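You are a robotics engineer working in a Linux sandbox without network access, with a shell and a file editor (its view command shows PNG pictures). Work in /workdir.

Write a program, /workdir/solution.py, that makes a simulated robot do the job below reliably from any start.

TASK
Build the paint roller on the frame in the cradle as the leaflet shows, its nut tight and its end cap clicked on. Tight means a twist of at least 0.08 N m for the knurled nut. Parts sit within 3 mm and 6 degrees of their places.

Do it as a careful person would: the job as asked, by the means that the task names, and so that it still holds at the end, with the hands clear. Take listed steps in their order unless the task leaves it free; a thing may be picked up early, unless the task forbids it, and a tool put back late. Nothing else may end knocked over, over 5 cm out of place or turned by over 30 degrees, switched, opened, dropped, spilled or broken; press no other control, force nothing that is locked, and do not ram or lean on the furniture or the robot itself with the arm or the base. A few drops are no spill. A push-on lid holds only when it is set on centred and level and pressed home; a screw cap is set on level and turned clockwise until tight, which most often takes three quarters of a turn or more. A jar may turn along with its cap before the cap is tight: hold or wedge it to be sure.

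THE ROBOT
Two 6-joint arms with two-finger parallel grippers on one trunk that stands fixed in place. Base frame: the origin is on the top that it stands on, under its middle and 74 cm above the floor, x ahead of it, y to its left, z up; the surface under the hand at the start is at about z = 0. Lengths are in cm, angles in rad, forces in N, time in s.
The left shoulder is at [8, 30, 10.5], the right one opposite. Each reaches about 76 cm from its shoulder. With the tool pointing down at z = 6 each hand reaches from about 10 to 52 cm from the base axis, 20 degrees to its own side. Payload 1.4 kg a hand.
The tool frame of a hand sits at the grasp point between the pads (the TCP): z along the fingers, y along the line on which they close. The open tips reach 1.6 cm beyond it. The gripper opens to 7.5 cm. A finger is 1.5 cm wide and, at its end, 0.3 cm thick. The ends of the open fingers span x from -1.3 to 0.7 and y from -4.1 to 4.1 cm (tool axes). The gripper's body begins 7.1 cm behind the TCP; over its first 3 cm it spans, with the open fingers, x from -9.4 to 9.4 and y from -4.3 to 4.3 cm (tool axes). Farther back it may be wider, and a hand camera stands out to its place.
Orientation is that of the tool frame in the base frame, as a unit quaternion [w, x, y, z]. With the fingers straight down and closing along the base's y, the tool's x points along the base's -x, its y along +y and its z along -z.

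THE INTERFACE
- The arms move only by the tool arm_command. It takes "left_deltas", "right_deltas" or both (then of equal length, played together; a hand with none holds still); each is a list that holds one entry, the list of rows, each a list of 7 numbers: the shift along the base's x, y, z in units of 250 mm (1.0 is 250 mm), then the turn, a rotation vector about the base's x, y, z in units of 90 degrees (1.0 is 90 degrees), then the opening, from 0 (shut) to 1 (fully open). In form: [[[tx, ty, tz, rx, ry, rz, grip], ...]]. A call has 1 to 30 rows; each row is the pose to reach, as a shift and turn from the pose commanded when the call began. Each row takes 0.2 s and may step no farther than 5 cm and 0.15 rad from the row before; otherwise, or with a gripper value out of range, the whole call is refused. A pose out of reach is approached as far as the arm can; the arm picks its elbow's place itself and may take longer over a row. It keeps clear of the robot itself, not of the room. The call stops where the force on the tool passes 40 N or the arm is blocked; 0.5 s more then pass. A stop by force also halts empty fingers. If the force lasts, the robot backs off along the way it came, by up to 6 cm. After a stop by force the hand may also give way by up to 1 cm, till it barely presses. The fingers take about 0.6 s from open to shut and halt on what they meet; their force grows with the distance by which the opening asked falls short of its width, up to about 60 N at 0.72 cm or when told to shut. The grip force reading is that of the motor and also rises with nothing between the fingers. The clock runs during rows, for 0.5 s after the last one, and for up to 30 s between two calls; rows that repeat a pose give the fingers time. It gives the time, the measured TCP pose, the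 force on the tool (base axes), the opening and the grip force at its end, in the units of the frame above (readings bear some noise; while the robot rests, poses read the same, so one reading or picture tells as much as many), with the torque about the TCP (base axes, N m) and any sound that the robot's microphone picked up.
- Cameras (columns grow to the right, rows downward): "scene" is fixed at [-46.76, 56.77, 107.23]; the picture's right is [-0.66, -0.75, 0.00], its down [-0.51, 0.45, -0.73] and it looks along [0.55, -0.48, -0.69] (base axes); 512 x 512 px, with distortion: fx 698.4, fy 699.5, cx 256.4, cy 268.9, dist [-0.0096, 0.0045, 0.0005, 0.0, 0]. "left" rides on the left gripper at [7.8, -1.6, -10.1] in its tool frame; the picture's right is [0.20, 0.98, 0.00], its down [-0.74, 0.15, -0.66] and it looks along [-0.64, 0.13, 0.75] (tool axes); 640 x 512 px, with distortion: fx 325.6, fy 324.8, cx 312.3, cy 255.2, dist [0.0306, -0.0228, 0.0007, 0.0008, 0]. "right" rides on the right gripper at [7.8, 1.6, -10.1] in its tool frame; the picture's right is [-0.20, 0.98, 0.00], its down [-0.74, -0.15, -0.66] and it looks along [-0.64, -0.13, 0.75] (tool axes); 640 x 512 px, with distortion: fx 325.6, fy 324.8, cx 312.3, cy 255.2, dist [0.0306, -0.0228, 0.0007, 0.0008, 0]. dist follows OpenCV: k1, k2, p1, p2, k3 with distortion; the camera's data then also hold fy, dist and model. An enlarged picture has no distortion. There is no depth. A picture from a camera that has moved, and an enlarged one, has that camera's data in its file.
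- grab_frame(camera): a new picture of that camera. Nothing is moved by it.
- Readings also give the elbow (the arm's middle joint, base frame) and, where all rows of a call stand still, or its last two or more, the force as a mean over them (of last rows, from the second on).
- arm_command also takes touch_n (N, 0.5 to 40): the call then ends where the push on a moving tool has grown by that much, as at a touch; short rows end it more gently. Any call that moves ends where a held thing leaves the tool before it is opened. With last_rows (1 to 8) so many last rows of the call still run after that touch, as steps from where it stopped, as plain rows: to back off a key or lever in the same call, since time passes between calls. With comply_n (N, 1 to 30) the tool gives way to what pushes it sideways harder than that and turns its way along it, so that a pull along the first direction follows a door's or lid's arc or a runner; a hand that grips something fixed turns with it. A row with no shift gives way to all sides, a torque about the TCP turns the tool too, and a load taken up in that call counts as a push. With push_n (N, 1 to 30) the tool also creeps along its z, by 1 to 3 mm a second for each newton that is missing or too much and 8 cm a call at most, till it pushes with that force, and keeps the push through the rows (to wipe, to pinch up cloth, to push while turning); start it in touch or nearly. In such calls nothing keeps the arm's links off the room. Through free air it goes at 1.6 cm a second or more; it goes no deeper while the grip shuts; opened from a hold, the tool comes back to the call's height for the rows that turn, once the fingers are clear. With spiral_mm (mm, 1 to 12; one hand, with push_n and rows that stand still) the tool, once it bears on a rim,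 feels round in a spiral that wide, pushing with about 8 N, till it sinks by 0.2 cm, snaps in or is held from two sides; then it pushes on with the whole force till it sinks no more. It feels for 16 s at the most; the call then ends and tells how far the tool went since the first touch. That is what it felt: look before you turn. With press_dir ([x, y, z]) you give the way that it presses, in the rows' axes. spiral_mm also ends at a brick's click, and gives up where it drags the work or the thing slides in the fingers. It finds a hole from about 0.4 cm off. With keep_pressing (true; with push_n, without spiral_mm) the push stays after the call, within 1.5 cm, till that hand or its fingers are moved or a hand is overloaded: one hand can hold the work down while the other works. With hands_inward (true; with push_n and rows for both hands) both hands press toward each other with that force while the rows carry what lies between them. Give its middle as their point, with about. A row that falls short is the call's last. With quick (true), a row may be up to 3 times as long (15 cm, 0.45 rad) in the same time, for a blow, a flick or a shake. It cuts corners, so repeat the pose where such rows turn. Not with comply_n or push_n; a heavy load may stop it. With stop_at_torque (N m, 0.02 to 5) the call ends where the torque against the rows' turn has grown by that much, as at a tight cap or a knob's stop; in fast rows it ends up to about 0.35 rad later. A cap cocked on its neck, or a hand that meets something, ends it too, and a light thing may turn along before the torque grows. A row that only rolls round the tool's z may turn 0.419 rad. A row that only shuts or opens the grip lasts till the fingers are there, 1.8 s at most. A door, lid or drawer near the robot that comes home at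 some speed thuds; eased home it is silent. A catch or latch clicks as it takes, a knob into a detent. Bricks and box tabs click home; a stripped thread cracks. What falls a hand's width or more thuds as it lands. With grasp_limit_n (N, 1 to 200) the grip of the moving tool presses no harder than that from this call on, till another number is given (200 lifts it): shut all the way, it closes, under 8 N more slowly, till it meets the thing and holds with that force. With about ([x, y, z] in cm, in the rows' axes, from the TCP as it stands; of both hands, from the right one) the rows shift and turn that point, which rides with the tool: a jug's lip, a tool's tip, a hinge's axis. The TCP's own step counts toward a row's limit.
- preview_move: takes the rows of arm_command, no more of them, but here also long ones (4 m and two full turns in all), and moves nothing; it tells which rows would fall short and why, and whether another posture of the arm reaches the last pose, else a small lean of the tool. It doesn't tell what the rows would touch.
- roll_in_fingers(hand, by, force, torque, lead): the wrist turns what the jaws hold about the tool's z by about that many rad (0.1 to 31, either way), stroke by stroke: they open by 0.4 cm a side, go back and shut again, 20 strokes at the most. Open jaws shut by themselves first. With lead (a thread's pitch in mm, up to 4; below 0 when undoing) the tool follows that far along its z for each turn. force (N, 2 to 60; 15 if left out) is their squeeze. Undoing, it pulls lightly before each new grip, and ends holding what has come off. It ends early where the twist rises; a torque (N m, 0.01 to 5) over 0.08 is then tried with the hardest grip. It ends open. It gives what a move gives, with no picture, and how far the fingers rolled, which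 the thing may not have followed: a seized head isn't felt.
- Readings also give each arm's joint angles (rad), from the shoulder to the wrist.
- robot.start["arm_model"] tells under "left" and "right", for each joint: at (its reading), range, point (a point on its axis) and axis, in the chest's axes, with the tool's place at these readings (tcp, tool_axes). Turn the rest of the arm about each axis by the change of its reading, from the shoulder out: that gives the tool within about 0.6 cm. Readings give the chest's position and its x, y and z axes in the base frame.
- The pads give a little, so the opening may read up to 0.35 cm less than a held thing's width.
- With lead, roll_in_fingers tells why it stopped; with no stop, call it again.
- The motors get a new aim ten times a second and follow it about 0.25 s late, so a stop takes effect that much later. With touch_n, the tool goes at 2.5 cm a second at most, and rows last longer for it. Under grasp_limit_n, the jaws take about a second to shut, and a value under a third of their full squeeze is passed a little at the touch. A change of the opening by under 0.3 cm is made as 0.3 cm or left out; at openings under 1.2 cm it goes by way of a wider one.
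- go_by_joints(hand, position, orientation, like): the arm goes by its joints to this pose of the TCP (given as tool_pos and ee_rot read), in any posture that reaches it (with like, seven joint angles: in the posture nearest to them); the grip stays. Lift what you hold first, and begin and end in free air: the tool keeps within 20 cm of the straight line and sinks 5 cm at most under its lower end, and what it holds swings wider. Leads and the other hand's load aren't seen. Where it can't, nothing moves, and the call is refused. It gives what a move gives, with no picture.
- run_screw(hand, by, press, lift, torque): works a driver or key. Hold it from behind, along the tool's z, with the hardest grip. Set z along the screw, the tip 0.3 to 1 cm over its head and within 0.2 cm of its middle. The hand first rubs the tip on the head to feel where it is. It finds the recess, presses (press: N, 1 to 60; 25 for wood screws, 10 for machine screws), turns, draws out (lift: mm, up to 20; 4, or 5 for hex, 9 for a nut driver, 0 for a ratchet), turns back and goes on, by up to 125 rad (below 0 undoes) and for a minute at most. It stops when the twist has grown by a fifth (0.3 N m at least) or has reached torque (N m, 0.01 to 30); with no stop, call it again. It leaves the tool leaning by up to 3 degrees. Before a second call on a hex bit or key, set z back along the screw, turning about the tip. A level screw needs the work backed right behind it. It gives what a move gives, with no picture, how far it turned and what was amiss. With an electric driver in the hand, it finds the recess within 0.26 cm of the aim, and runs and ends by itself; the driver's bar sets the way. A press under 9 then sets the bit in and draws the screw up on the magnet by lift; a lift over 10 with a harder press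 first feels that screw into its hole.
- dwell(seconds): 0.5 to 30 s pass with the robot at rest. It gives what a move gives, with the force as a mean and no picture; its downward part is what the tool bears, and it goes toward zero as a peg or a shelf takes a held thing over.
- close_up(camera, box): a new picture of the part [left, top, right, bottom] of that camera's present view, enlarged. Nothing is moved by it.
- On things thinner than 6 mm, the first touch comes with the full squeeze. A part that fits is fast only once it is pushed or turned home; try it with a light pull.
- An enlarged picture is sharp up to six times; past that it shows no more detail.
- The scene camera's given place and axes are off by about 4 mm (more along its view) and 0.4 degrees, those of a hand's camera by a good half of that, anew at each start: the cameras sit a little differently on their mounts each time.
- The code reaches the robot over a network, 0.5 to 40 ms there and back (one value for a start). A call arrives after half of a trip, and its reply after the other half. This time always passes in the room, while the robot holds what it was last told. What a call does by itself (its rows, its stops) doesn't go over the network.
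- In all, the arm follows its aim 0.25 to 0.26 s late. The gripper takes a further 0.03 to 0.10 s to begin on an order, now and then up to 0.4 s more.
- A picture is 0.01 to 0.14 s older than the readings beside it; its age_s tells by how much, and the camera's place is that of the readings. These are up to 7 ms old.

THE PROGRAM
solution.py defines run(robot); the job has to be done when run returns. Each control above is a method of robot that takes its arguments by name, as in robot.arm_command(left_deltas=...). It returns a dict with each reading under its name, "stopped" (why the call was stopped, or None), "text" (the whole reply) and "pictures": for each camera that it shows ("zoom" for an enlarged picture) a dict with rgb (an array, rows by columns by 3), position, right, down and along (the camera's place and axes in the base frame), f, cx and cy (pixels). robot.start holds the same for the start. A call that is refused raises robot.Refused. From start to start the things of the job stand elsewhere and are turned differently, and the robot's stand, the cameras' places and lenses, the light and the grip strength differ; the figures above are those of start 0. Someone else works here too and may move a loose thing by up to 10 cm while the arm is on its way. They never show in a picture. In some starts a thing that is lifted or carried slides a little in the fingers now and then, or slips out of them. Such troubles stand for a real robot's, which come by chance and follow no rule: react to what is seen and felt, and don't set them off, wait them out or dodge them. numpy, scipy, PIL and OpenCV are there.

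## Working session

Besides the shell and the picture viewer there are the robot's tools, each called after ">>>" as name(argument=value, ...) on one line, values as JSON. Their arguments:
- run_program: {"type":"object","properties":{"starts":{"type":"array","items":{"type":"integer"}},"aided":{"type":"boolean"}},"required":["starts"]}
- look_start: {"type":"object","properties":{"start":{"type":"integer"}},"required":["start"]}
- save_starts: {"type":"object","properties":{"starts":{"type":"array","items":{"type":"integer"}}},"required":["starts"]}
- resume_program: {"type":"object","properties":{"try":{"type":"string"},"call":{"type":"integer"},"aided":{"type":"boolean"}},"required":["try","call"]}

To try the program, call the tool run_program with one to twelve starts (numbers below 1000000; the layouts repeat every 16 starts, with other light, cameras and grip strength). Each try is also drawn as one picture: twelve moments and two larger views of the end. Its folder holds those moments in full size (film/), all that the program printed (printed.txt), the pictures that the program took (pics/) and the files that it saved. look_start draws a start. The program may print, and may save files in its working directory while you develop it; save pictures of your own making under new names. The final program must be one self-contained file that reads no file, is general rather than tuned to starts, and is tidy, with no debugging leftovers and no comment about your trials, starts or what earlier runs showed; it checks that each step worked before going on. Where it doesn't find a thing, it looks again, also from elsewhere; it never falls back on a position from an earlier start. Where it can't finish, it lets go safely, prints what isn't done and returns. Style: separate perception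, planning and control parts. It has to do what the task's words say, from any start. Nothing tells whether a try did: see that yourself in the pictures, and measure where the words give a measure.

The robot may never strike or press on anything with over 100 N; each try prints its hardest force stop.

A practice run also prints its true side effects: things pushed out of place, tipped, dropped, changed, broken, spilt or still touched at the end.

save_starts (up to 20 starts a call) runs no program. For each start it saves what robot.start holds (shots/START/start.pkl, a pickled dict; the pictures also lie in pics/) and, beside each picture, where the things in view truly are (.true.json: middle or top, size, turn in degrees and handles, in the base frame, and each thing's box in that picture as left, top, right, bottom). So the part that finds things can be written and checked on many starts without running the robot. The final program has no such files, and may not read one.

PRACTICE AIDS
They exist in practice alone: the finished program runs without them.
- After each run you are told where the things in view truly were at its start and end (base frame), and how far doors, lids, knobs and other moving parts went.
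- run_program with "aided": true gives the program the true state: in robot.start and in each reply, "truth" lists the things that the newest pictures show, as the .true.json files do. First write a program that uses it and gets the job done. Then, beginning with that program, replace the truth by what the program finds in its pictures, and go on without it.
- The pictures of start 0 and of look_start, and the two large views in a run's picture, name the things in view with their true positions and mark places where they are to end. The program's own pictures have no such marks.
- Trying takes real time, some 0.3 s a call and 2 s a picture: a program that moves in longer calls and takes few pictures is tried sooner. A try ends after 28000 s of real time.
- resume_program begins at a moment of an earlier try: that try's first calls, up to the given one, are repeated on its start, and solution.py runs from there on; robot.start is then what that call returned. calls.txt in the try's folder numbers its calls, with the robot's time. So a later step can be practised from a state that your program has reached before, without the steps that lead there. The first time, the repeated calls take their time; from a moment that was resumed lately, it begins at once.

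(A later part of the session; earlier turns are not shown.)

```bash
cd /workdir && cat dev/p8_job.py
```

```text
# ======================================================================================
# The job
# ======================================================================================

class Setback(Exception):
    """A step did not work out."""


class Job:
    ABOVE_SPINDLE = 19.5
    TIGHT = 0.25
    PROBES = [(0, 0), (0.15, 0), (-0.15, 0), (0, 0), (0.3, 0), (-0.3, 0), (0.05, 0.15), (0.05, -0.15)]

    def __init__(self, robot):
        self.link, self.bench = Link(robot), Bench()
        self.arms = [Arm(self.link, side) for side in ("left", "right")]
        self.observer, self.planner = Observer(self.link, self.bench), Planner(self.bench, self.arms)
        self.to_do, self.left_at_spindle = list(ORDER), False

    def build(self):
        if self.bench.leaflet is None:
            self.survey()
        while self.to_do:
            kind = self.to_do[0]
            self.mount(kind)
            if kind is NUT:
                self.persist(self.tighten, "tighten the nut")
            if kind is CAP:
                self.persist(self.click_on, "click the end cap on")
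            self.bench.stack.append((kind, self.planner.seat(kind)))
            self.to_do.pop(0)

    def persist(self, step, aim):
        for _ in range(4):
            try:
                return step()
            except Setback as setback:
                print(f"Trying to {aim}: {setback}.")
                self.recover()
        raise Setback(f"could not {aim}")

    def clear_hands(self):
        self.recover()
        self.park()

    # ---- Getting about

    def go(self, target):
        arm = self.arm
        if not self.planner.reaches(arm, target, -15 * DEG):
            raise Setback("the arm does not reach there")
        goal = arm.angles_toward(target, margin=3 * DEG)
        path = next(filter(arm.allowed, self.planner.space(arm, arm.opening).routes(goal)), None)
        if path is None:
            raise Setback("there is no free way")
        if arm.follow(path):
            raise Setback("the arm was stopped on its way")
        arm.settle(arm.tool_at(goal), 0.5)
        if arm.miss(arm.tool_at(goal)) > 1.5:
            raise Setback("the arm fell short")

    def park(self):
        target = self.planner.lookout(self.arm, *PARK)
        if self.arm.miss(target) > 3:
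            self.go(target)

    def use(self, arm):
        """Only one arm works at a time; the other waits at its side."""
        if arm is not self.arm:
            self.park()
            self.arm = arm

    def tour(self, lookouts):
        """Takes each arm in turn, its fingers open, to the lookouts."""
        for arm in sorted(self.arms, key=lambda arm: arm is not self.arm):
            self.use(arm)
            arm.set_opening(FULL_OPENING)
            for lookout in lookouts:
                try:
                    self.go(self.planner.lookout(arm, *lookout))
                except Setback:
                    continue
                yield arm

    # ---- Finding things

    def survey(self):
        """Finds the cradle, best by the scene camera, and then all the rest as it lies to that."""
        observer, bench = self.observer, self.bench
        first, shots = observer.scene(), []
        bench.find_cradle(first)
        for arm in self.arms:
            observer.calibrate(arm)
            self.use(arm)
        for lookouts in (LOOKOUTS, FURTHER_LOOKOUTS):
            for arm in self.tour(lookouts):
                shots.append((arm, arm.angles, observer.picture(arm)))
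                if bench.cradle is None:
                    bench.find_cradle(observer.scene())
            for _, _, view in shots if bench.cradle is None else []:
                bench.find_cradle(view)
            if bench.cradle is not None:
                break
        else:
            raise Setback("the cradle is not to be seen")
        bench.register(first)
        views = [first, observer.scene(), *(observer.anchor(*shot) for shot in shots)]
        bench.find_leaflet(views)
        bench.find_parts(views, self.to_do, 0.3)

    def find(self, kind):
        """A loose part of this kind.  While any part is missing in the scene, one lookout after another is tried."""
        self.park()
        views, tour = [self.observer.scene()], self.tour(LOOKOUTS + FURTHER_LOOKOUTS)
        self.bench.find_leaflet(views)
        while self.bench.find_parts(views, self.to_do, 0.7):
            arm = next(tour, None)
            if arm is None:
                self.bench.find_parts(views, self.to_do, 0.3)
                break
            views.append(self.observer.sight(arm))
        self.park()
        if not self.bench.loose_of(kind):
            raise Setback("it is not to be seen")
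        return self.bench.loose_of(kind)[0]

    # ---- Bringing a part onto the spindle

    def mount(self, kind):
        tried = []
        for _ in range(12):
            try:
                self.recover()
                if self.left_at_spindle and self.is_on(kind):
                    return
                part = self.find(kind)
                tried.append(self.choose_grasp(part, tried))
                self.fetch(part, tried[-1])
                if part.kind is not kind:
                    self.turn_over()
                elif tried[-1].final:
                    self.thread()
                    self.let_down()
            except Setback as setback:
                print(f"Trying to mount the {kind.name}: {setback}.")
        raise Setback(f"could not mount the {kind.name}")

    def choose_grasp(self, part, tried):
        """The best grasp that the arm is allowed, also if the part turns out to be a little nearer."""
        refused = []
        for grasp in self.planner.grasps(part, tried):
            arm, slant = grasp.arm, (grasp.arm, grasp.heading, grasp.tilt)
            nearer = pose(turn(arm.chain.bearing(part.foot) * EZ) @ -EX)
            tools = [shift @ grasp.tool(part, distance) for shift in (np.eye(4), nearer) for distance in (grasp.hover, 0)]
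            if slant not in refused and arm.allowed([arm.angles_toward(tool) for tool in tools]):
                return grasp
            refused.append(slant)
        raise Setback("there is no room to take it")

    def fetch(self, part, grasp):
        arm, bench, kind = grasp.arm, self.bench, part.kind
        self.use(arm)
        arm.set_opening(grasp.opening)
        self.go(grasp.tool(part, grasp.hover))
        bench.find_parts([self.observer.sight(arm)], self.to_do, 0.7)
        part = next(filter(part.matches, bench.loose), None)
        if part is None:
            raise Setback("it has been moved")
        seen = self.observer.identify(arm, part)
        bench.correct(part, seen)
        if seen is None or seen.kind is not kind or (seen.lying is None) != (part.lying is None):
            raise Setback("it is not as it seemed to be")
        part = bench.loose[-1]
        if self.planner.grasp_clearance(self.planner.space(arm, grasp.opening, part), grasp, seen) < 0.1:
            raise Setback("something is in the way")
        self.take(seen, grasp)
        bench.loose.remove(part)
        arm.move(raised(3) @ arm.tool)
        self.check_load()

    def take(self, part, grasp):
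        """Brings the fingers down around a part, correcting by sight, and closes them."""
        arm, kind = self.arm, part.kind
        arm.settle(grasp.tool(part, grasp.hover), 0.4)
        for height in (0.6, 0, 0, 0):
            arm.lower_to(raised(height) @ grasp.tool(part))
            part = self.observer.locate(arm, part)
            if part is None:
                raise Setback("it has gone from under the hand")
            if arm.miss(grasp.tool(part)) < 0.2:
                break
        load = grasp.load(part, arm.tool)
        if arm.miss(grasp.tool(part)) > 0.6 or not arm.close_on(kind):
            arm.release(kind)
            raise Setback("the fingers missed it")
        arm.load = load

    def turn_over(self):
        """The other hand takes a part that was upside down by its other end."""
        giver, taker = sorted(self.arms, key=lambda arm: arm is not self.arm)
        kind, plan = giver.load.kind.upright, self.planner.handover(giver, taker)
        if plan is None:
            raise Setback("the hands find no way to turn it over")
        (tool, placed), grip = plan, inverse(hold(kind, 16 * DEG))
        self.go(tool)
        self.check_load()
        self.arm = taker
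        try:
            taker.set_opening(FULL_OPENING)
            self.go(placed @ raised(7) @ grip)
            for back, doubt in ((3, 1.0), (1.2, 0.4), (0, 0.2), (0, 0.2)):
                placed = self.observer.offered(taker, kind, placed, doubt)
                if placed is None:
                    raise Setback("it is not to be seen in the other hand")
                taker.move(placed @ raised(back) @ grip, 0.6)
            if not taker.close_on(kind):
                raise Setback("the other hand missed it")
        except Setback:
            taker.release(kind)
            taker.back_off()
            self.use(giver)
            raise
        taker.load = Load(kind, inverse(grip))
        giver.release(giver.load.kind)
        giver.back_off()
        self.arm = giver
        self.use(taker)
        self.check_load()

    def check_load(self):
        if not self.arm.laden:
            raise Setback("it has slipped out")
        if not self.observer.check_load(self.arm):
            raise Setback("it is askew in the fingers")

    def over(self, height, offset=(0, 0)):
        return self.planner.on_spindle(self.arm, self.arm.load.placed, height, offset=offset)

    def position_of_load(self):
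        """Where the held part's underside is, from the spindle's foot: outward, sideways and up."""
        placed = self.arm.load.placed
        return (inverse(self.over(0) @ placed) @ self.arm.tool @ placed)[:3, 3]

    def thread(self):
        """Sets the part over the tip and lowers it a little, till it goes on instead of resting there."""
        arm, observer, kind = self.arm, self.observer, self.arm.load.kind
        entry, viewing = kind.entry, SPINDLE_TIP + min(kind.radius + 0.6, 2.8)
        self.go(self.over(viewing))
        for offset in np.add(self.PROBES, (kind.bias, 0)):
            observer.sight(arm)
            observer.check_spindle(arm, kind, arm.tool @ arm.load.placed)
            self.check_load()
            if not self.planner.reaches(arm, self.over(SPINDLE_TIP + 1.2), 0):
                raise Setback("it has turned in the fingers")
            arm.settle(self.over(viewing), 0.6)
            for _ in range(3):
                arm.lower_to(self.over(entry + 0.5, offset))
                observer.sight(arm)
                if math.dist(self.position_of_load()[:2], offset) < 0.22:
                    break
            arm.lower_to(self.over(entry + 0.5, offset), 1.1)
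            observer.sight(arm)
            self.check_load()
            if self.position_of_load()[2] < entry - 0.3:
                return
            arm.move(self.over(viewing))
        raise Setback("it would not go over the spindle")

    def let_down(self):
        arm, kind = self.arm, self.arm.load.kind
        goal = self.planner.release_height(arm, self.planner.seat(kind) + kind.proud + 0.2)
        for _ in range(8):
            height = self.position_of_load()[2]
            if height < goal + 0.35 or not arm.laden:
                break
            arm.move(self.over(max(height - 2.5, goal)), 0.5, touch_n=10)
        self.let_go()

    def is_on(self, kind):
        """Whether a part has come to rest on the spindle where it should."""
        arm, rest = self.arm, self.planner.seat(kind) + kind.proud
        arm.set_opening(FULL_OPENING)
        for aside in np.array([0, -25, 25]) * DEG:
            self.go(self.planner.spindle_lookout(arm, aside))
            self.observer.sight(arm)
            height = self.observer.height_on_spindle(arm, kind, rest)
            found = height is not None and -0.5 < height - rest < 0.9
            if found:
                break
        self.left_at_spindle = False
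        return found

    def recover(self):
        """Leaves the working hand empty and above everything; a held part goes back to the table."""
        arm = self.arm
        if arm.laden:
            if self.at_spindle():
                arm.rise_to(arm.tool[2, 3] + SPINDLE_TIP + 1.5 - self.position_of_load()[2])
            self.set_down()
        if arm.load:
            self.let_go()
        arm.rise_to(self.ABOVE_SPINDLE if self.at_spindle() else 13)

    def let_go(self):
        self.left_at_spindle = self.at_spindle()
        self.arm.release(self.arm.load.kind)

    def at_spindle(self):
        return math.dist(self.arm.tool[:2, 3], self.bench.spindle[:2, 3]) < 3.5

    def set_down(self):
        arm = self.arm
        for part, tool in self.planner.free_spots(arm):
            if arm.allowed([arm.angles_toward(raised(height) @ tool) for height in (2, 0)]):
                self.go(raised(2) @ tool)
                self.observer.sight(arm)
                arm.lower_to(tool, 0.15)
                self.bench.loose.append(part)
                return
        raise Setback("there is no room to put it down")

    # ---- The nut and the cap

    def tighten(self):
        """Turns the nut down stroke by stroke; where it resists, small steps tell whether it is tight."""
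        arm, planner = self.arm, self.planner
        placed, height = hold(NUT, planner.least_tilt(arm, NUT)), planner.seat(NUT) + 0.2
        end, start = planner.sweep(arm, placed, height)
        arm.set_opening(NUT.width + FINGER_ROOM)
        self.go(planner.on_spindle(arm, placed, SPINDLE_TIP + 1))
        self.observer.sight(arm)
        arm.lower_to(planner.on_spindle(arm, placed, height))
        resisted = False
        for stroke in range(45):
            self.take_nut(placed, height, start, look=stroke % 4 == 0 or resisted)
            if resisted:
                for angle in start - np.arange(1, 10) * 6 * DEG:
                    arm.move(planner.on_spindle(arm, placed, height - 0.1, angle))
                    if arm.torque > self.TIGHT:
                        arm.release(NUT)
                        return
                resisted = False
            else:
                resisted = bool(arm.follow(planner.swing(arm, placed, height - 0.2, start, end), stop_at_torque=0.07)) or arm.torque > 0.13
            arm.release(NUT)
        raise Setback("the nut would not get tight")

    def take_nut(self, placed, height, angle, look):
        arm, planner = self.arm, self.planner
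        now = untwist(inverse(planner.on_spindle(arm, placed, height) @ placed) @ arm.tool @ placed)[5]
        arm.follow(planner.swing(arm, placed, height, now, angle))
        if look:
            self.observer.sight(arm)
        arm.settle(planner.on_spindle(arm, placed, height, angle), 0.25)
        if not arm.close_on(NUT):
            arm.release(NUT)
            raise Setback("the fingers missed the nut")

    def click_on(self):
        """Presses on the cap's middle with shut fingers until it is heard to snap."""
        arm, link = self.arm, self.link
        top = carry(self.bench.spindle, (self.planner.seat(CAP) + CAP.proud + CAP.height) * EZ)
        target = fingertip_pose(top, arm.chain.bearing(top), self.planner.least_tilt(arm, CAP))
        arm.set_opening(0)
        self.go(raised(2) @ target)
        for _ in range(2):
            arm.lower_to(raised(0.4) @ target)
            self.observer.sight(arm)
        arm.press(target, 33, lambda: link.heard("snap"))
        if not link.heard("snap"):
            raise Setback("it did not click")


def run(robot):
    job = Job(robot)
    for step in (job.build, job.clear_hands):
        try:
            step()
        except Exception as trouble:
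            print(f"Stopped: {trouble}.")
    print("Not done: " + ", ".join(kind.name for kind in job.to_do) if job.to_do else "The paint roller is built.")
```

```bash
cd /workdir && cat dev/p7_control.py dev/log.py dev/m15.py dev/r.py
```

```text
# ======================================================================================
# Control: the arms
# ======================================================================================

class Link:
    """The robot's calls, its latest readings and the sounds that it has heard."""

    def __init__(self, robot):
        self.robot, self.reading, self.sounds = robot, dict(robot.start), []

    def call(self, name, **arguments):
        reply = getattr(self.robot, name)(**arguments)
        if name != "preview_move":
            self.reading.update(reply)
        if reply.get("heard"):
            self.sounds.append(str(reply["heard"]))
        return reply

    def heard(self, word):
        return any(word in sound for sound in self.sounds)

    def picture(self, camera, box=None):
        if box is None:
            return View(self.call("grab_frame", camera=camera)["pictures"][camera])
        return View(self.call("close_up", camera=camera, box=[int(edge) for edge in box])["pictures"]["zoom"])


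class Arm:
    """One arm.  Its poses are the true ones, as far as they are known."""

    STICKING = np.array([0.1, 0.2, 0.25, 0.45, 0.4, 0.4]) * DEG
    RUN_UP = np.array([0.8, 0.7, 0.0, 0.0, 1.2, 1.2]) * DEG

    def __init__(self, link, side):
        self.link, self.side, self.sign = link, side, 1 if side == "left" else -1
        start = link.reading
        self.chain = Chain(start["arm_model"][side], pose(start["chest position"], np.transpose(start["chest axes"])))
        self.errors = PoseErrors(self.chain)
        self.lens = View(start["pictures"][side])
        self.mount = inverse(self.read) @ self.lens.camera
        self.grip, self.load = 1.0, None
        self.wound = np.zeros(6)

    def _reading(self, name):
        return np.array(self.link.reading[f"{self.side}_{name}"], float)

    @property
    def read(self):
        return pose(self._reading("tool_pos"), Rotation.from_quat(np.roll(self._reading("ee_rot"), -1)).as_matrix())

    @property
    def angles(self):
        coarse = self._reading("joint angles")[self.chain.real]
        fine = self.chain.solve(self.read, coarse)
        return coarse if fine is None else fine

    @property
    def tool(self):
        return self.tool_at(self.angles)

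    @property
    def opening(self):
        return float(self._reading("width"))

    @property
    def push(self):
        """How hard the hand presses down."""
        return self._reading("ft_force")[2]

    @property
    def torque(self):
        """How hard the hand twists clockwise."""
        return self._reading("moment")[2]

    def grips(self, kind):
        return -0.45 < self.opening - kind.width < 0.2

    @property
    def laden(self):
        return self.load is not None and self.grips(self.load.kind)

    def tool_at(self, angles):
        return self.chain.forward(angles)[0] @ self.errors.error(angles)

    def angles_for(self, target, near=None):
        """The joint readings that put the tool at the target; None if it is too far."""
        angles = self.chain.solve(target, near)
        for _ in range(3):
            if angles is not None:
                angles = self.chain.solve(target @ inverse(self.errors.error(angles)), angles)
        return angles

    def angles_toward(self, target, near=None, margin=0.01):
        """The same within the joints' limits: at these the tool keeps its place and leans."""
        angles = self.angles_for(target, near)
        if self.chain.margin(angles) >= margin:
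            return angles
        angles = next(guess for guess in (near, angles, self.angles) if guess is not None)
        for _ in range(2):
            angles = self.chain.nearest(target @ inverse(self.errors.error(angles)), angles, margin)
        return angles

    def miss(self, target):
        """How far the tool is from a pose; turns count as what they do 8 cm away."""
        miss = untwist(inverse(target) @ self.tool)
        return max(np.linalg.norm(miss[:3]), 8 * np.linalg.norm(miss[3:]))

    def allowed(self, path):
        """Whether the robot's guard against meeting itself lets the arm go through these joint angles."""
        rows = [self._row(self.read, self.chain.forward(angles)[0]) for angles in path[::-(1 + len(path) // 16)][::-1]]
        return "fall short" not in self.link.call("preview_move", **{f"{self.side}_deltas": [rows]})["text"]

    def follow(self, path, **options):
        """Moves through joint angles, leading each joint by what it would stick; returns why it stopped, if so."""
        while path:
            path = self._in_short_steps(path)
            origin, before, wound, rows = self.chain.forward(self.angles)[0], self.angles, self.wound, []
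            for angles in path[:30]:
                moving = np.abs(angles - before) > 0.04 * DEG
                wound = np.where(moving, np.sign(angles - before) * self.STICKING, wound)
                before = np.where(moving, angles, before)
                rows.append(self._row(origin, self.chain.forward(angles + wound - self.wound)[0]))
            stopped = self.link.call("arm_command", **{f"{self.side}_deltas": [rows]}, **options)["stopped"]
            self.wound, path = np.zeros(6) if stopped else wound, path[30:]
            if stopped or np.abs(self.angles - before).max() > 12 * DEG:
                return stopped or "it fell short"
        return None

    def _in_short_steps(self, path):
        steps = [self.angles]
        for angles in path:
            step = untwist(inverse(self.chain.forward(steps[-1])[0]) @ self.chain.forward(angles)[0])
            count = math.ceil(max(np.linalg.norm(step[:3]) / 3.8, np.linalg.norm(step[3:]) / 0.125, 1))
            steps += list(np.linspace(steps[-1], angles, count + 1)[1:])
        return steps[1:]

    def _row(self, origin, aim):
        rotation = turn_vector(aim[:3, :3] @ origin[:3, :3].T)
        return [*map(float, (aim[:3, 3] - origin[:3, 3]) / 25), *map(float, rotation / (90 * DEG)), self.grip]

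    def move(self, target, step=1.5, **options):
        """Goes straight to a target, or as near as the joints allow."""
        start, path = self.tool, [self.angles]
        shift, rotation = target[:3, 3] - start[:3, 3], turn_vector(target[:3, :3] @ start[:3, :3].T)
        for share in eased(max(np.linalg.norm(shift) / step, np.linalg.norm(rotation) / 0.06)):
            path.append(self.angles_toward(pose(start[:3, 3] + share * shift, turn(share * rotation) @ start[:3, :3]), path[-1]))
        return self.follow(path[1:], **options)

    def rise_to(self, height):
        if height > self.tool[2, 3] + 0.7:
            self.move(raised(height - self.tool[2, 3]) @ self.tool)

    def back_off(self):
        self.move(self.tool @ raised(-9))

    def settle(self, target, tolerance):
        for _ in range(2):
            if self.miss(target) > tolerance:
                self.move(target)

    def lower_to(self, target, beyond=0.0):
        """Comes down on a target with a run-up that every joint makes the same way each time.

        That leaves their friction and play as before, so a miss seen at one try is gone at the next.
        """
        start = self.angles
        heights = np.r_[1.5, 1.1, 0.75, np.linspace(0.5, -beyond, 3 + round(beyond / 0.22))]
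        path = [self.angles_toward(raised(height) @ target, start) for height in heights]
        way = np.sign(path[-1] - path[0]) * [0, 1, 1, 1, 0, 0] + [1, 0, 0, 0, 1, 1]
        for row, share in enumerate((1.0, 0.6, 0.25)):
            path[row] = path[row] - share * way * self.RUN_UP
        rise = [start + share * (path[0] - start) for share in eased(max(2, np.abs(path[0] - start).max() / 0.04))]
        return self.follow(rise + path + path[-1:])

    def press(self, target, limit, done):
        """Presses down harder and harder without drifting off the target's vertical, then lets up."""
        lead = np.zeros(6)
        for _ in range(25):
            angles = self.angles
            step = self.angles_toward(pose([*target[:2, 3], self.tool[2, 3] - 0.25], target[:3, :3]), angles) - angles
            if self.follow([angles + step] * 2):
                return
            lead += step
            if done() or self.push > limit or self.tool[2, 3] < target[2, 3] - 1.2:
                break
        self.follow([self.angles - share * lead for share in eased(4)])

    def set_opening(self, opening, **options):
        self.grip = float(np.clip(opening / FULL_OPENING, 0, 1))
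        self.link.call("arm_command", **{f"{self.side}_deltas": [[[0.0] * 6 + [self.grip]] * 3]}, **options)

    def close_on(self, kind):
        self.set_opening(0, grasp_limit_n=kind.squeeze)
        return self.grips(kind)

    def release(self, kind):
        self.set_opening(kind.width + FINGER_ROOM)
        self.load = None
import pickle,time as _time,traceback
np.set_printoptions(precision=2,suppress=True,linewidth=200)
NAMES={'spindle collar':COLLAR,'flanged roller hub':FLANGED_HUB,'roller cage':CAGE,'plain roller hub':PLAIN_HUB,'knurled nut':NUT,'roller sleeve':SLEEVE,'roller end cap':CAP}
KINDS={k.name:k for k in NAMES.values()}; KINDS.update({'up hub':UPTURNED_HUB,'up cap':UPTURNED_CAP}); KN={k:n for n,k in KINDS.items()}
OUT=open('out.txt','w'); N=[0]; CALLS=open('calls.pkl','wb'); PICS=open('views.pkl','wb'); JOB=[None]; TRUTH={}; TAG=['']; LAST=[None]
def say(*a): print(N[0],*[('%.2f'%x if isinstance(x,float) else x) for x in a],file=OUT,flush=True)
def wrap(cls,name,before=None,after=None):
    f=getattr(cls,name)
    def g(self,*a,**k):
        if before: before(self,*a,**k)
        try: r=f(self,*a,**k)
        except Setback as e: say('!!',name,e); raise
        except Exception: say('!!!',traceback.format_exc()); raise
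        if after: after(self,r,*a,**k)
        return r
    setattr(cls,name,g)
def _call(self,r,name,**k):
    N[0]+=1; pickle.dump((name,k,{a:b for a,b in r.items() if a!='pictures'}),CALLS); CALLS.flush()
    if r.get('heard'): say('  HEARD',r['heard'])
    if r.get('stopped'): say('  STOP',r['stopped'][:90])
    if name=='arm_command' and ('reach' in r['text'] or 'short' in r['text']): say('  SHORT',[l[:150] for l in r['text'].split('\n') if 'reach' in l or 'short' in l])
    if name=='preview_move' and 'short' in r['text']: say('  PREVIEW',r['text'][:120])
    if r.get('truth') and r.get('pictures'): LAST[0]=r['truth']
wrap(Link,'call',after=_call)
def tr(*kinds): return [(t['centre'],t.get('tilt')) for t in LAST[0] or [] if NAMES.get(t['name']) in [k.upright for k in kinds]]
_fit=fit
SH={id(k.shape):n for n,k in KINDS.items()}; SH[id(CRADLE)]='cradle'; SH[id(SPINDLE)]='spindle'
def fit(view,shape,expected,spread,covers=(),patches=()):
    P,s=_fit(view,shape,expected,spread,covers,patches); name=SH.get(id(shape),'hand'); d=untwist(inverse(expected)@P)
    if name=='cradle' and JOB[0] and JOB[0].bench.leaflet is not None:
        d=untwist(inverse(JOB[0].arm.tool)@expected@inverse(P)@JOB[0].arm.tool)
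    say('   fit',name,s,d[:3],d[3:]/DEG)
    first=getattr(view,'n',None) is None; view.n=getattr(view,'n',N[0])
    pickle.dump(dict(n=view.n,tag=name,side='scene' if not view.covers else 'hand',rgb=cv2.imencode('.jpg',view.rgb.astype(np.uint8),[1,95])[1] if first else None,camera=view.camera,focal=view.focal,centre=view.centre,dist=view.distortion,P=P,expected=expected,spread=spread,support=s,
        own=[(JOB[0].arm.opening,p) for _,p in view.covers[:1]] if JOB[0] else [],covers=[(SH.get(id(c),'frame'),p) for c,p in covers]),PICS); PICS.flush()
    return P,s
def save(j,name):
    b=j.bench
    d=dict(n=N[0],start=j.start0,to_do=[k.name for k in j.to_do],arm=j.arms.index(j.arm),
      bench=dict(cradle=b.cradle,spindle=b.spindle,leaflet=b.leaflet,cradle_support=b.cradle_support),stack=[(k.name,z) for k,z in b.stack],loose=[(KN[p.kind],p.foot,p.lying) for p in b.loose],
      arms=[dict(mount=a.mount,grip=a.grip,wound=a.wound,load=a.load and (KN[a.load.kind],{k:v for k,v in vars(a.load).items() if k!='kind'}),err={k:v for k,v in vars(a.errors).items() if k!='chain'}) for a in j.arms])
    pickle.dump(d,open(f'state_{N[0]}.pkl','wb')); say('SAVED',name)
def load(robot,path):
    d=pickle.load(open(path,'rb')); j=Job(type('R',(),dict(start=d['start']))); j.link.robot=robot; j.link.reading.update(robot.start); N[0]=d['n']
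    b=j.bench; vars(b).update(d['bench']); b.stack=[(KINDS[k],z) for k,z in d['stack']]; b.loose=[Part(KINDS[k],*p) for k,*p in d['loose']]
    j.to_do=[KINDS[k] for k in d['to_do']]; j.arm=j.arms[d['arm']]
    for a,e in zip(j.arms,d['arms']):
        vars(a.errors).update(e.pop('err')); l=e.pop('load'); vars(a).update(e)
        if l: a.load=Load.__new__(Load); vars(a.load).update(l[1],kind=KINDS[l[0]])
    return j
def _init(j,r,robot): JOB[0]=j; j.start0={k:v for k,v in robot.start.items() if k!='truth'}; LAST[0]=robot.start.get('truth')
wrap(Job,'__init__',after=_init)
def _loose(b): return ' '.join('%s(%.1f,%.1f%s)'%(KN[p.kind][:3],*p.foot[:2],'' if p.lying is None else ' L%.0f'%(p.lying/DEG)) for p in b.loose)
wrap(Job,'survey',after=lambda j,r:say('SURVEY',j.bench.cradle[:2,3],j.bench.cradle_support,j.bench.leaflet[:2,3],_loose(j.bench)))
wrap(Bench,'find_parts',after=lambda b,r,*a:r and say('  missing',[k.name for k in r],_loose(b)))
wrap(Job,'mount',before=lambda j,k:(say('=====',k.name,'cpu %.0f'%_time.process_time()),save(j,k.name)))
wrap(Job,'tighten',before=lambda j:(say('===== tighten'),save(j,'tighten')),after=lambda j,r:say('TIGHT'))
wrap(Job,'click_on',before=lambda j:(say('===== click'),save(j,'click')),after=lambda j,r:say('CLICKED',tr(CAP,SLEEVE)))
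wrap(Job,'fetch',before=lambda j,p,g:say('fetch',KN[p.kind],p.foot[:2],p.lying,tr(p.kind),g.arm.side,'aside %.0f tilt %.0f'%((g.heading-g.arm.chain.bearing(p.foot))/DEG,g.tilt/DEG)),after=lambda j,r,p,g:say('fetched',j.arm.side,j.arm.opening,j.arm.load.placed[:3,3],j.arm.load.placed[:3,2]))
def _go(j,r,T): say(' go',j.arm.side,j.arm.tool[:3,3],'miss',j.arm.miss(T),'margin',j.arm.chain.margin(j.arm.angles)/DEG)
wrap(Job,'go',after=_go)
for _n in ('locate','identify'): wrap(Observer,_n,after=lambda o,r,arm,p:say('  foot',r and KN[r.kind],r and r.foot,r and r.lying,'F',arm.push))
wrap(Observer,'offered',after=lambda o,r,arm,k,e,d:say('  offered',r is not None and (inverse(arm.tool)@r)[:3,3],'F',arm._reading('ft_force'),tr(k))); wrap(Job,'turn_over',before=lambda j:save(j,'turn'))
wrap(Observer,'check_spindle',after=lambda o,r,*a:say('  spindle',carry(inverse(o.bench.cradle)@o.bench.spindle,[0,0,16.4])))
wrap(Job,'position_of_load',after=lambda j,r:say('  rel',j.arm.load.kind.name,r,'F',j.arm._reading('ft_force'),tr(j.arm.load.kind)))
wrap(Job,'thread',before=lambda j:save(j,'thread'),after=lambda j,r:say('THREADED'))
wrap(Observer,'height_on_spindle',after=lambda o,r,arm,k,e:say('ON',k.name,r if r is None else r-e,tr(k)))
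wrap(Job,'take_nut',after=lambda j,r,*a,**k:say(' nut',j.arm.opening,j.arm.push,[(t['centre'],t['yaw']) for t in LAST[0] or [] if 'nut' in t['name']]))
wrap(Arm,'release',before=lambda a,k:say(' release F',a._reading('ft_force'),'M',a.torque))
wrap(Arm,'press',after=lambda a,r,*x:say(' pressed',a.tool[:3,3],a._reading('ft_force')))
wrap(Job,'build'); wrap(Job,'clear_hands'); wrap(Job,'set_down',before=lambda j:say('SETDOWN'))
wrap(Job,'recover'); wrap(Job,'choose_grasp'); wrap(Job,'find')
_run=run
def run(robot):
    try: _run(robot)
    except Exception: say(traceback.format_exc()); print(traceback.format_exc()[-300:])
    say('END cpu %.0f'%_time.process_time())
# finder regression: m15.py SIDE STRIDE KINDS
import sys; sys.path.insert(0,'/workdir/dev')
from dv import *
L=load('p0','p1','p2','p3','p4'); globals().update(L); K={k.name:k for k in L.values() if type(k).__name__=='Kind'}
D=[d for d in pickle.load(open('/workdir/ds.pkl','rb')) if d['side']==sys.argv[1]][::int(sys.argv[2])]
kinds=[L[k] for k in sys.argv[3].split(',')] if len(sys.argv)>3 else list(K.values()); R={k:([],[],[]) for k in kinds}; t0=time.time()
for d in D:
    v=mkview(L,dict(d,rgb=cv2.imdecode(d['rgb'],1))); v.covers=[(hand_shape(o),p) for o,p in d['own']]
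    b=Bench(); vars(b).update(d['bench']); b.stack=[(K[k],z) for k,z in d['stack']]; m=colour_masks(v)
    for k in kinds:
        S=b._sightings([v],[m],k); T=[t for t in d['truth'] if t[0]==k.name and t[1][2]<k.height/2+.3 and math.dist(t[1][:2],b.cradle[:2,3])>2]
        for t in T:
            lying=60<t[2]<120; near=[s[0] for s in S if math.dist(s[1].foot[:2],t[1][:2])<1.5 and (s[1].lying is not None)==lying]
            R[k][0].append((max(near,default=0),d['id']+'L'*lying))
            if not lying: R[k][2].append((b._against([v],[m],Part(k,t[1]*[1,1,0])) if not near else 0,d['id']))
        F=[s for s in S if all(math.dist(s[1].foot[:2],t[1][:2])>k.radius+max(1,k.height/2) for t in T)]
        if F: s=max(F,key=lambda s:s[0]); R[k][1].append((s[0],d['id']+'(%.0f,%.0f%s)'%(*s[1].foot[:2],'' if s[1].lying is None else 'L')))
for k,(T,F,A) in R.items():
    m=np.array([t[0] for t in T]); print(k.name,len(m),'hist',np.histogram(m,[0,.01,.4,.6,.75,.9,1.1])[0],'false',' '.join('%.2f %s'%f for f in sorted(F)[::-1][:3]),'n>.6:',sum(f[0]>.6 for f in F),'against',sum(a[0]>.15 for a in A),[a[1] for a in A if a[0]>.15][:3])
    if len(kinds)==1: print('  low',' '.join('%.2f %s'%t for t in T if 0<t[0]<.75 or 'L' in t[1])[:1500])
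print('%.2f s/view'%((time.time()-t0)/len(D)))
def run(robot):
    j=load(robot,'/workdir/runs/025_start5/state_368.pkl')
    for step in (j.build,j.clear_hands):
        try: step()
        except Exception as e: print('stopped',e)
```

```bash
cd /workdir && diff <(sed -n '/^def silhouette_match/,/^class Part/p' old/v3/p4_bench.py) <(sed -n '/^def silhouette_match/,/^class Part/p' dev/p4_bench.py); cat dev/p0_geometry.py | sed -n 1,169p
```

```text
import functools
import heapq
import itertools
import math

import cv2
import numpy as np
from scipy.optimize import lsq_linear
from scipy.spatial import ConvexHull
from scipy.spatial.transform import Rotation

# ======================================================================================
# Geometry.  Lengths are in cm, angles in rad, poses are 4 x 4 matrices.
# ======================================================================================

DEG = math.pi / 180
QUARTER = math.pi / 2
EX, EY, EZ = np.eye(3)


def pose(position=(0, 0, 0), rotation=None):
    matrix = np.eye(4)
    matrix[:3, 3] = position
    if rotation is not None:
        matrix[:3, :3] = rotation
    return matrix


def raised(height):
    return pose(height * EZ)


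def turn(vector):
    return cv2.Rodrigues(np.asarray(vector, float))[0]


def turn_vector(rotation):
    return Rotation.from_matrix(rotation).as_rotvec()


def turn_onto(a, b):
    """The shortest rotation that takes direction a to direction b."""
    axis = np.cross(a, b)
    return turn(unit(axis) * math.atan2(np.linalg.norm(axis), np.dot(a, b)))


def twist(x):
    """The pose of six numbers: a shift and a rotation vector."""
    return pose(x[:3], turn(x[3:]))


def untwist(matrix):
    return np.r_[matrix[:3, 3], turn_vector(matrix[:3, :3])]


def inverse(matrix):
    return pose(-matrix[:3, :3].T @ matrix[:3, 3], matrix[:3, :3].T)


def carry(matrix, points):
    return np.asarray(points, float) @ matrix[:3, :3].T + matrix[:3, 3]


def carry_twists(matrix, twists):
    """Twists, as columns, given anew in the frame in which theirs has this pose."""
    turns = matrix[:3, :3] @ twists[3:]
    return np.vstack([matrix[:3, :3] @ twists[:3] + np.cross(matrix[:3, 3], turns.T).T, turns])


def unit(vectors):
    vectors = np.asarray(vectors, float)
    return vectors / np.maximum(np.linalg.norm(vectors, axis=-1, keepdims=True), 1e-12)


def angle_between(a, b):
    return math.atan2(np.linalg.norm(np.cross(a, b)), np.dot(a, b))


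def ring(radius, height, count):
    a = (np.arange(count) + 0.5) * 2 * math.pi / count
    return np.c_[radius * np.cos(a), radius * np.sin(a), np.full(count, float(height))]


class Hull:
    """A convex solid."""

    def __init__(self, corners):
        self.corners = np.asarray(corners, float)
        planes = ConvexHull(self.corners).equations
        _, distinct = np.unique(planes.round(5), axis=0, return_index=True)
        self.normals, self.offsets = planes[distinct, :3], planes[distinct, 3]

    def clearance(self, points):
        """About how far outside the points lie; below zero inside."""
        return (points @ self.normals.T + self.offsets).max(-1)

    def hides(self, eye, points, margin):
        """Which sight lines from the eye pass through the solid, grown by the margin."""
        start = self.normals @ eye + self.offsets - margin
        rate = (points - eye) @ self.normals.T
        crossing = -start / np.where(np.abs(rate) < 1e-9, 1e-9, rate)
        enter = np.where(rate < 0, crossing, 0).max(1)
        leave = np.where(rate >= 0, crossing, 1).min(1)
        return np.maximum(enter, 0) < np.minimum(leave, 1)


class Shape:
    """A rigid thing as the edges that a camera sees of it and the solids that hide them."""

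    def __init__(self):
        self.solids, self.lines, self.circles, self.cones = [], [], [], []

    def box(self, xs, ys, zs):
        self.solids.append(Hull([[x, y, z] for x in xs for y in ys for z in zs]))
        self.lines += [((xs[0], y, z), (xs[1], y, z)) for y in ys for z in zs]
        self.lines += [((x, ys[0], z), (x, ys[1], z)) for x in xs for z in zs]
        self.lines += [((x, y, zs[0]), (x, y, zs[1])) for x in xs for y in ys]
        return self

    def solid(self, corners, lines=()):
        """A convex body; lines lists the pairs of its corners that edges join."""
        self.solids.append(Hull(corners))
        self.lines += [(corners[a], corners[b]) for a, b in lines]
        return self

    def lathe(self, profile, origin=(0, 0, 0), axis=EZ, rims=None):
        """A convex body of revolution from (radius, height) pairs; rims picks its sharp ones."""
        frame = pose(origin, turn_onto(EZ, unit(axis)))
        self.solids.append(Hull(carry(frame, np.vstack([ring(r, h, 24) for r, h in profile]))))
        self.cones += [(frame, a, b) for a, b in zip(profile, profile[1:])]
        self.circles += [(frame, *profile[i]) for i in (range(len(profile)) if rims is None else rims)]
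        return self

    def circle(self, radius, height):
        self.circles.append((np.eye(4), radius, height))
        return self

    def limbs(self, eye):
        """The straight outlines of the round bodies, as seen from the eye."""
        for frame, (r0, h0), (r1, h1) in self.cones:
            x, y, z = carry(inverse(frame), eye)
            cosine = (r0 + (r1 - r0) * (z - h0) / (h1 - h0)) / max(math.hypot(x, y), 1e-6)
            if abs(cosine) < 1:
                for side in (-1, 1):
                    a = math.atan2(y, x) + side * math.acos(cosine)
                    yield carry(frame, [[r * math.cos(a), r * math.sin(a), h] for r, h in ((r0, h0), (r1, h1))])

    def edges(self, eye, step):
        """Points on the visible edges, about one step apart, and the edges' directions there."""
        points, tangents = [], []
        for a, b in self.lines + list(self.limbs(eye)):
            span = np.subtract(b, a)
            count = round(np.linalg.norm(span) / step)
            if count:
                points.append(a + np.outer((np.arange(count) + 0.5) / count, span))
                tangents.append(np.tile(unit(span), (count, 1)))
        for frame, radius, height in self.circles:
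            around = ring(radius, height, max(10, int(2 * math.pi * radius / step)))
            points.append(carry(frame, around))
            tangents.append(unit(np.cross(EZ, around)) @ frame[:3, :3].T)
        points, tangents = np.vstack(points), np.vstack(tangents)
        seen = ~self.hides(eye, points, -0.008)
        return points[seen], tangents[seen]

    def hides(self, eye, points, margin):
        hidden = np.zeros(len(points), bool)
        for solid in self.solids:
            hidden |= solid.hides(eye, points, margin)
        return hidden
```

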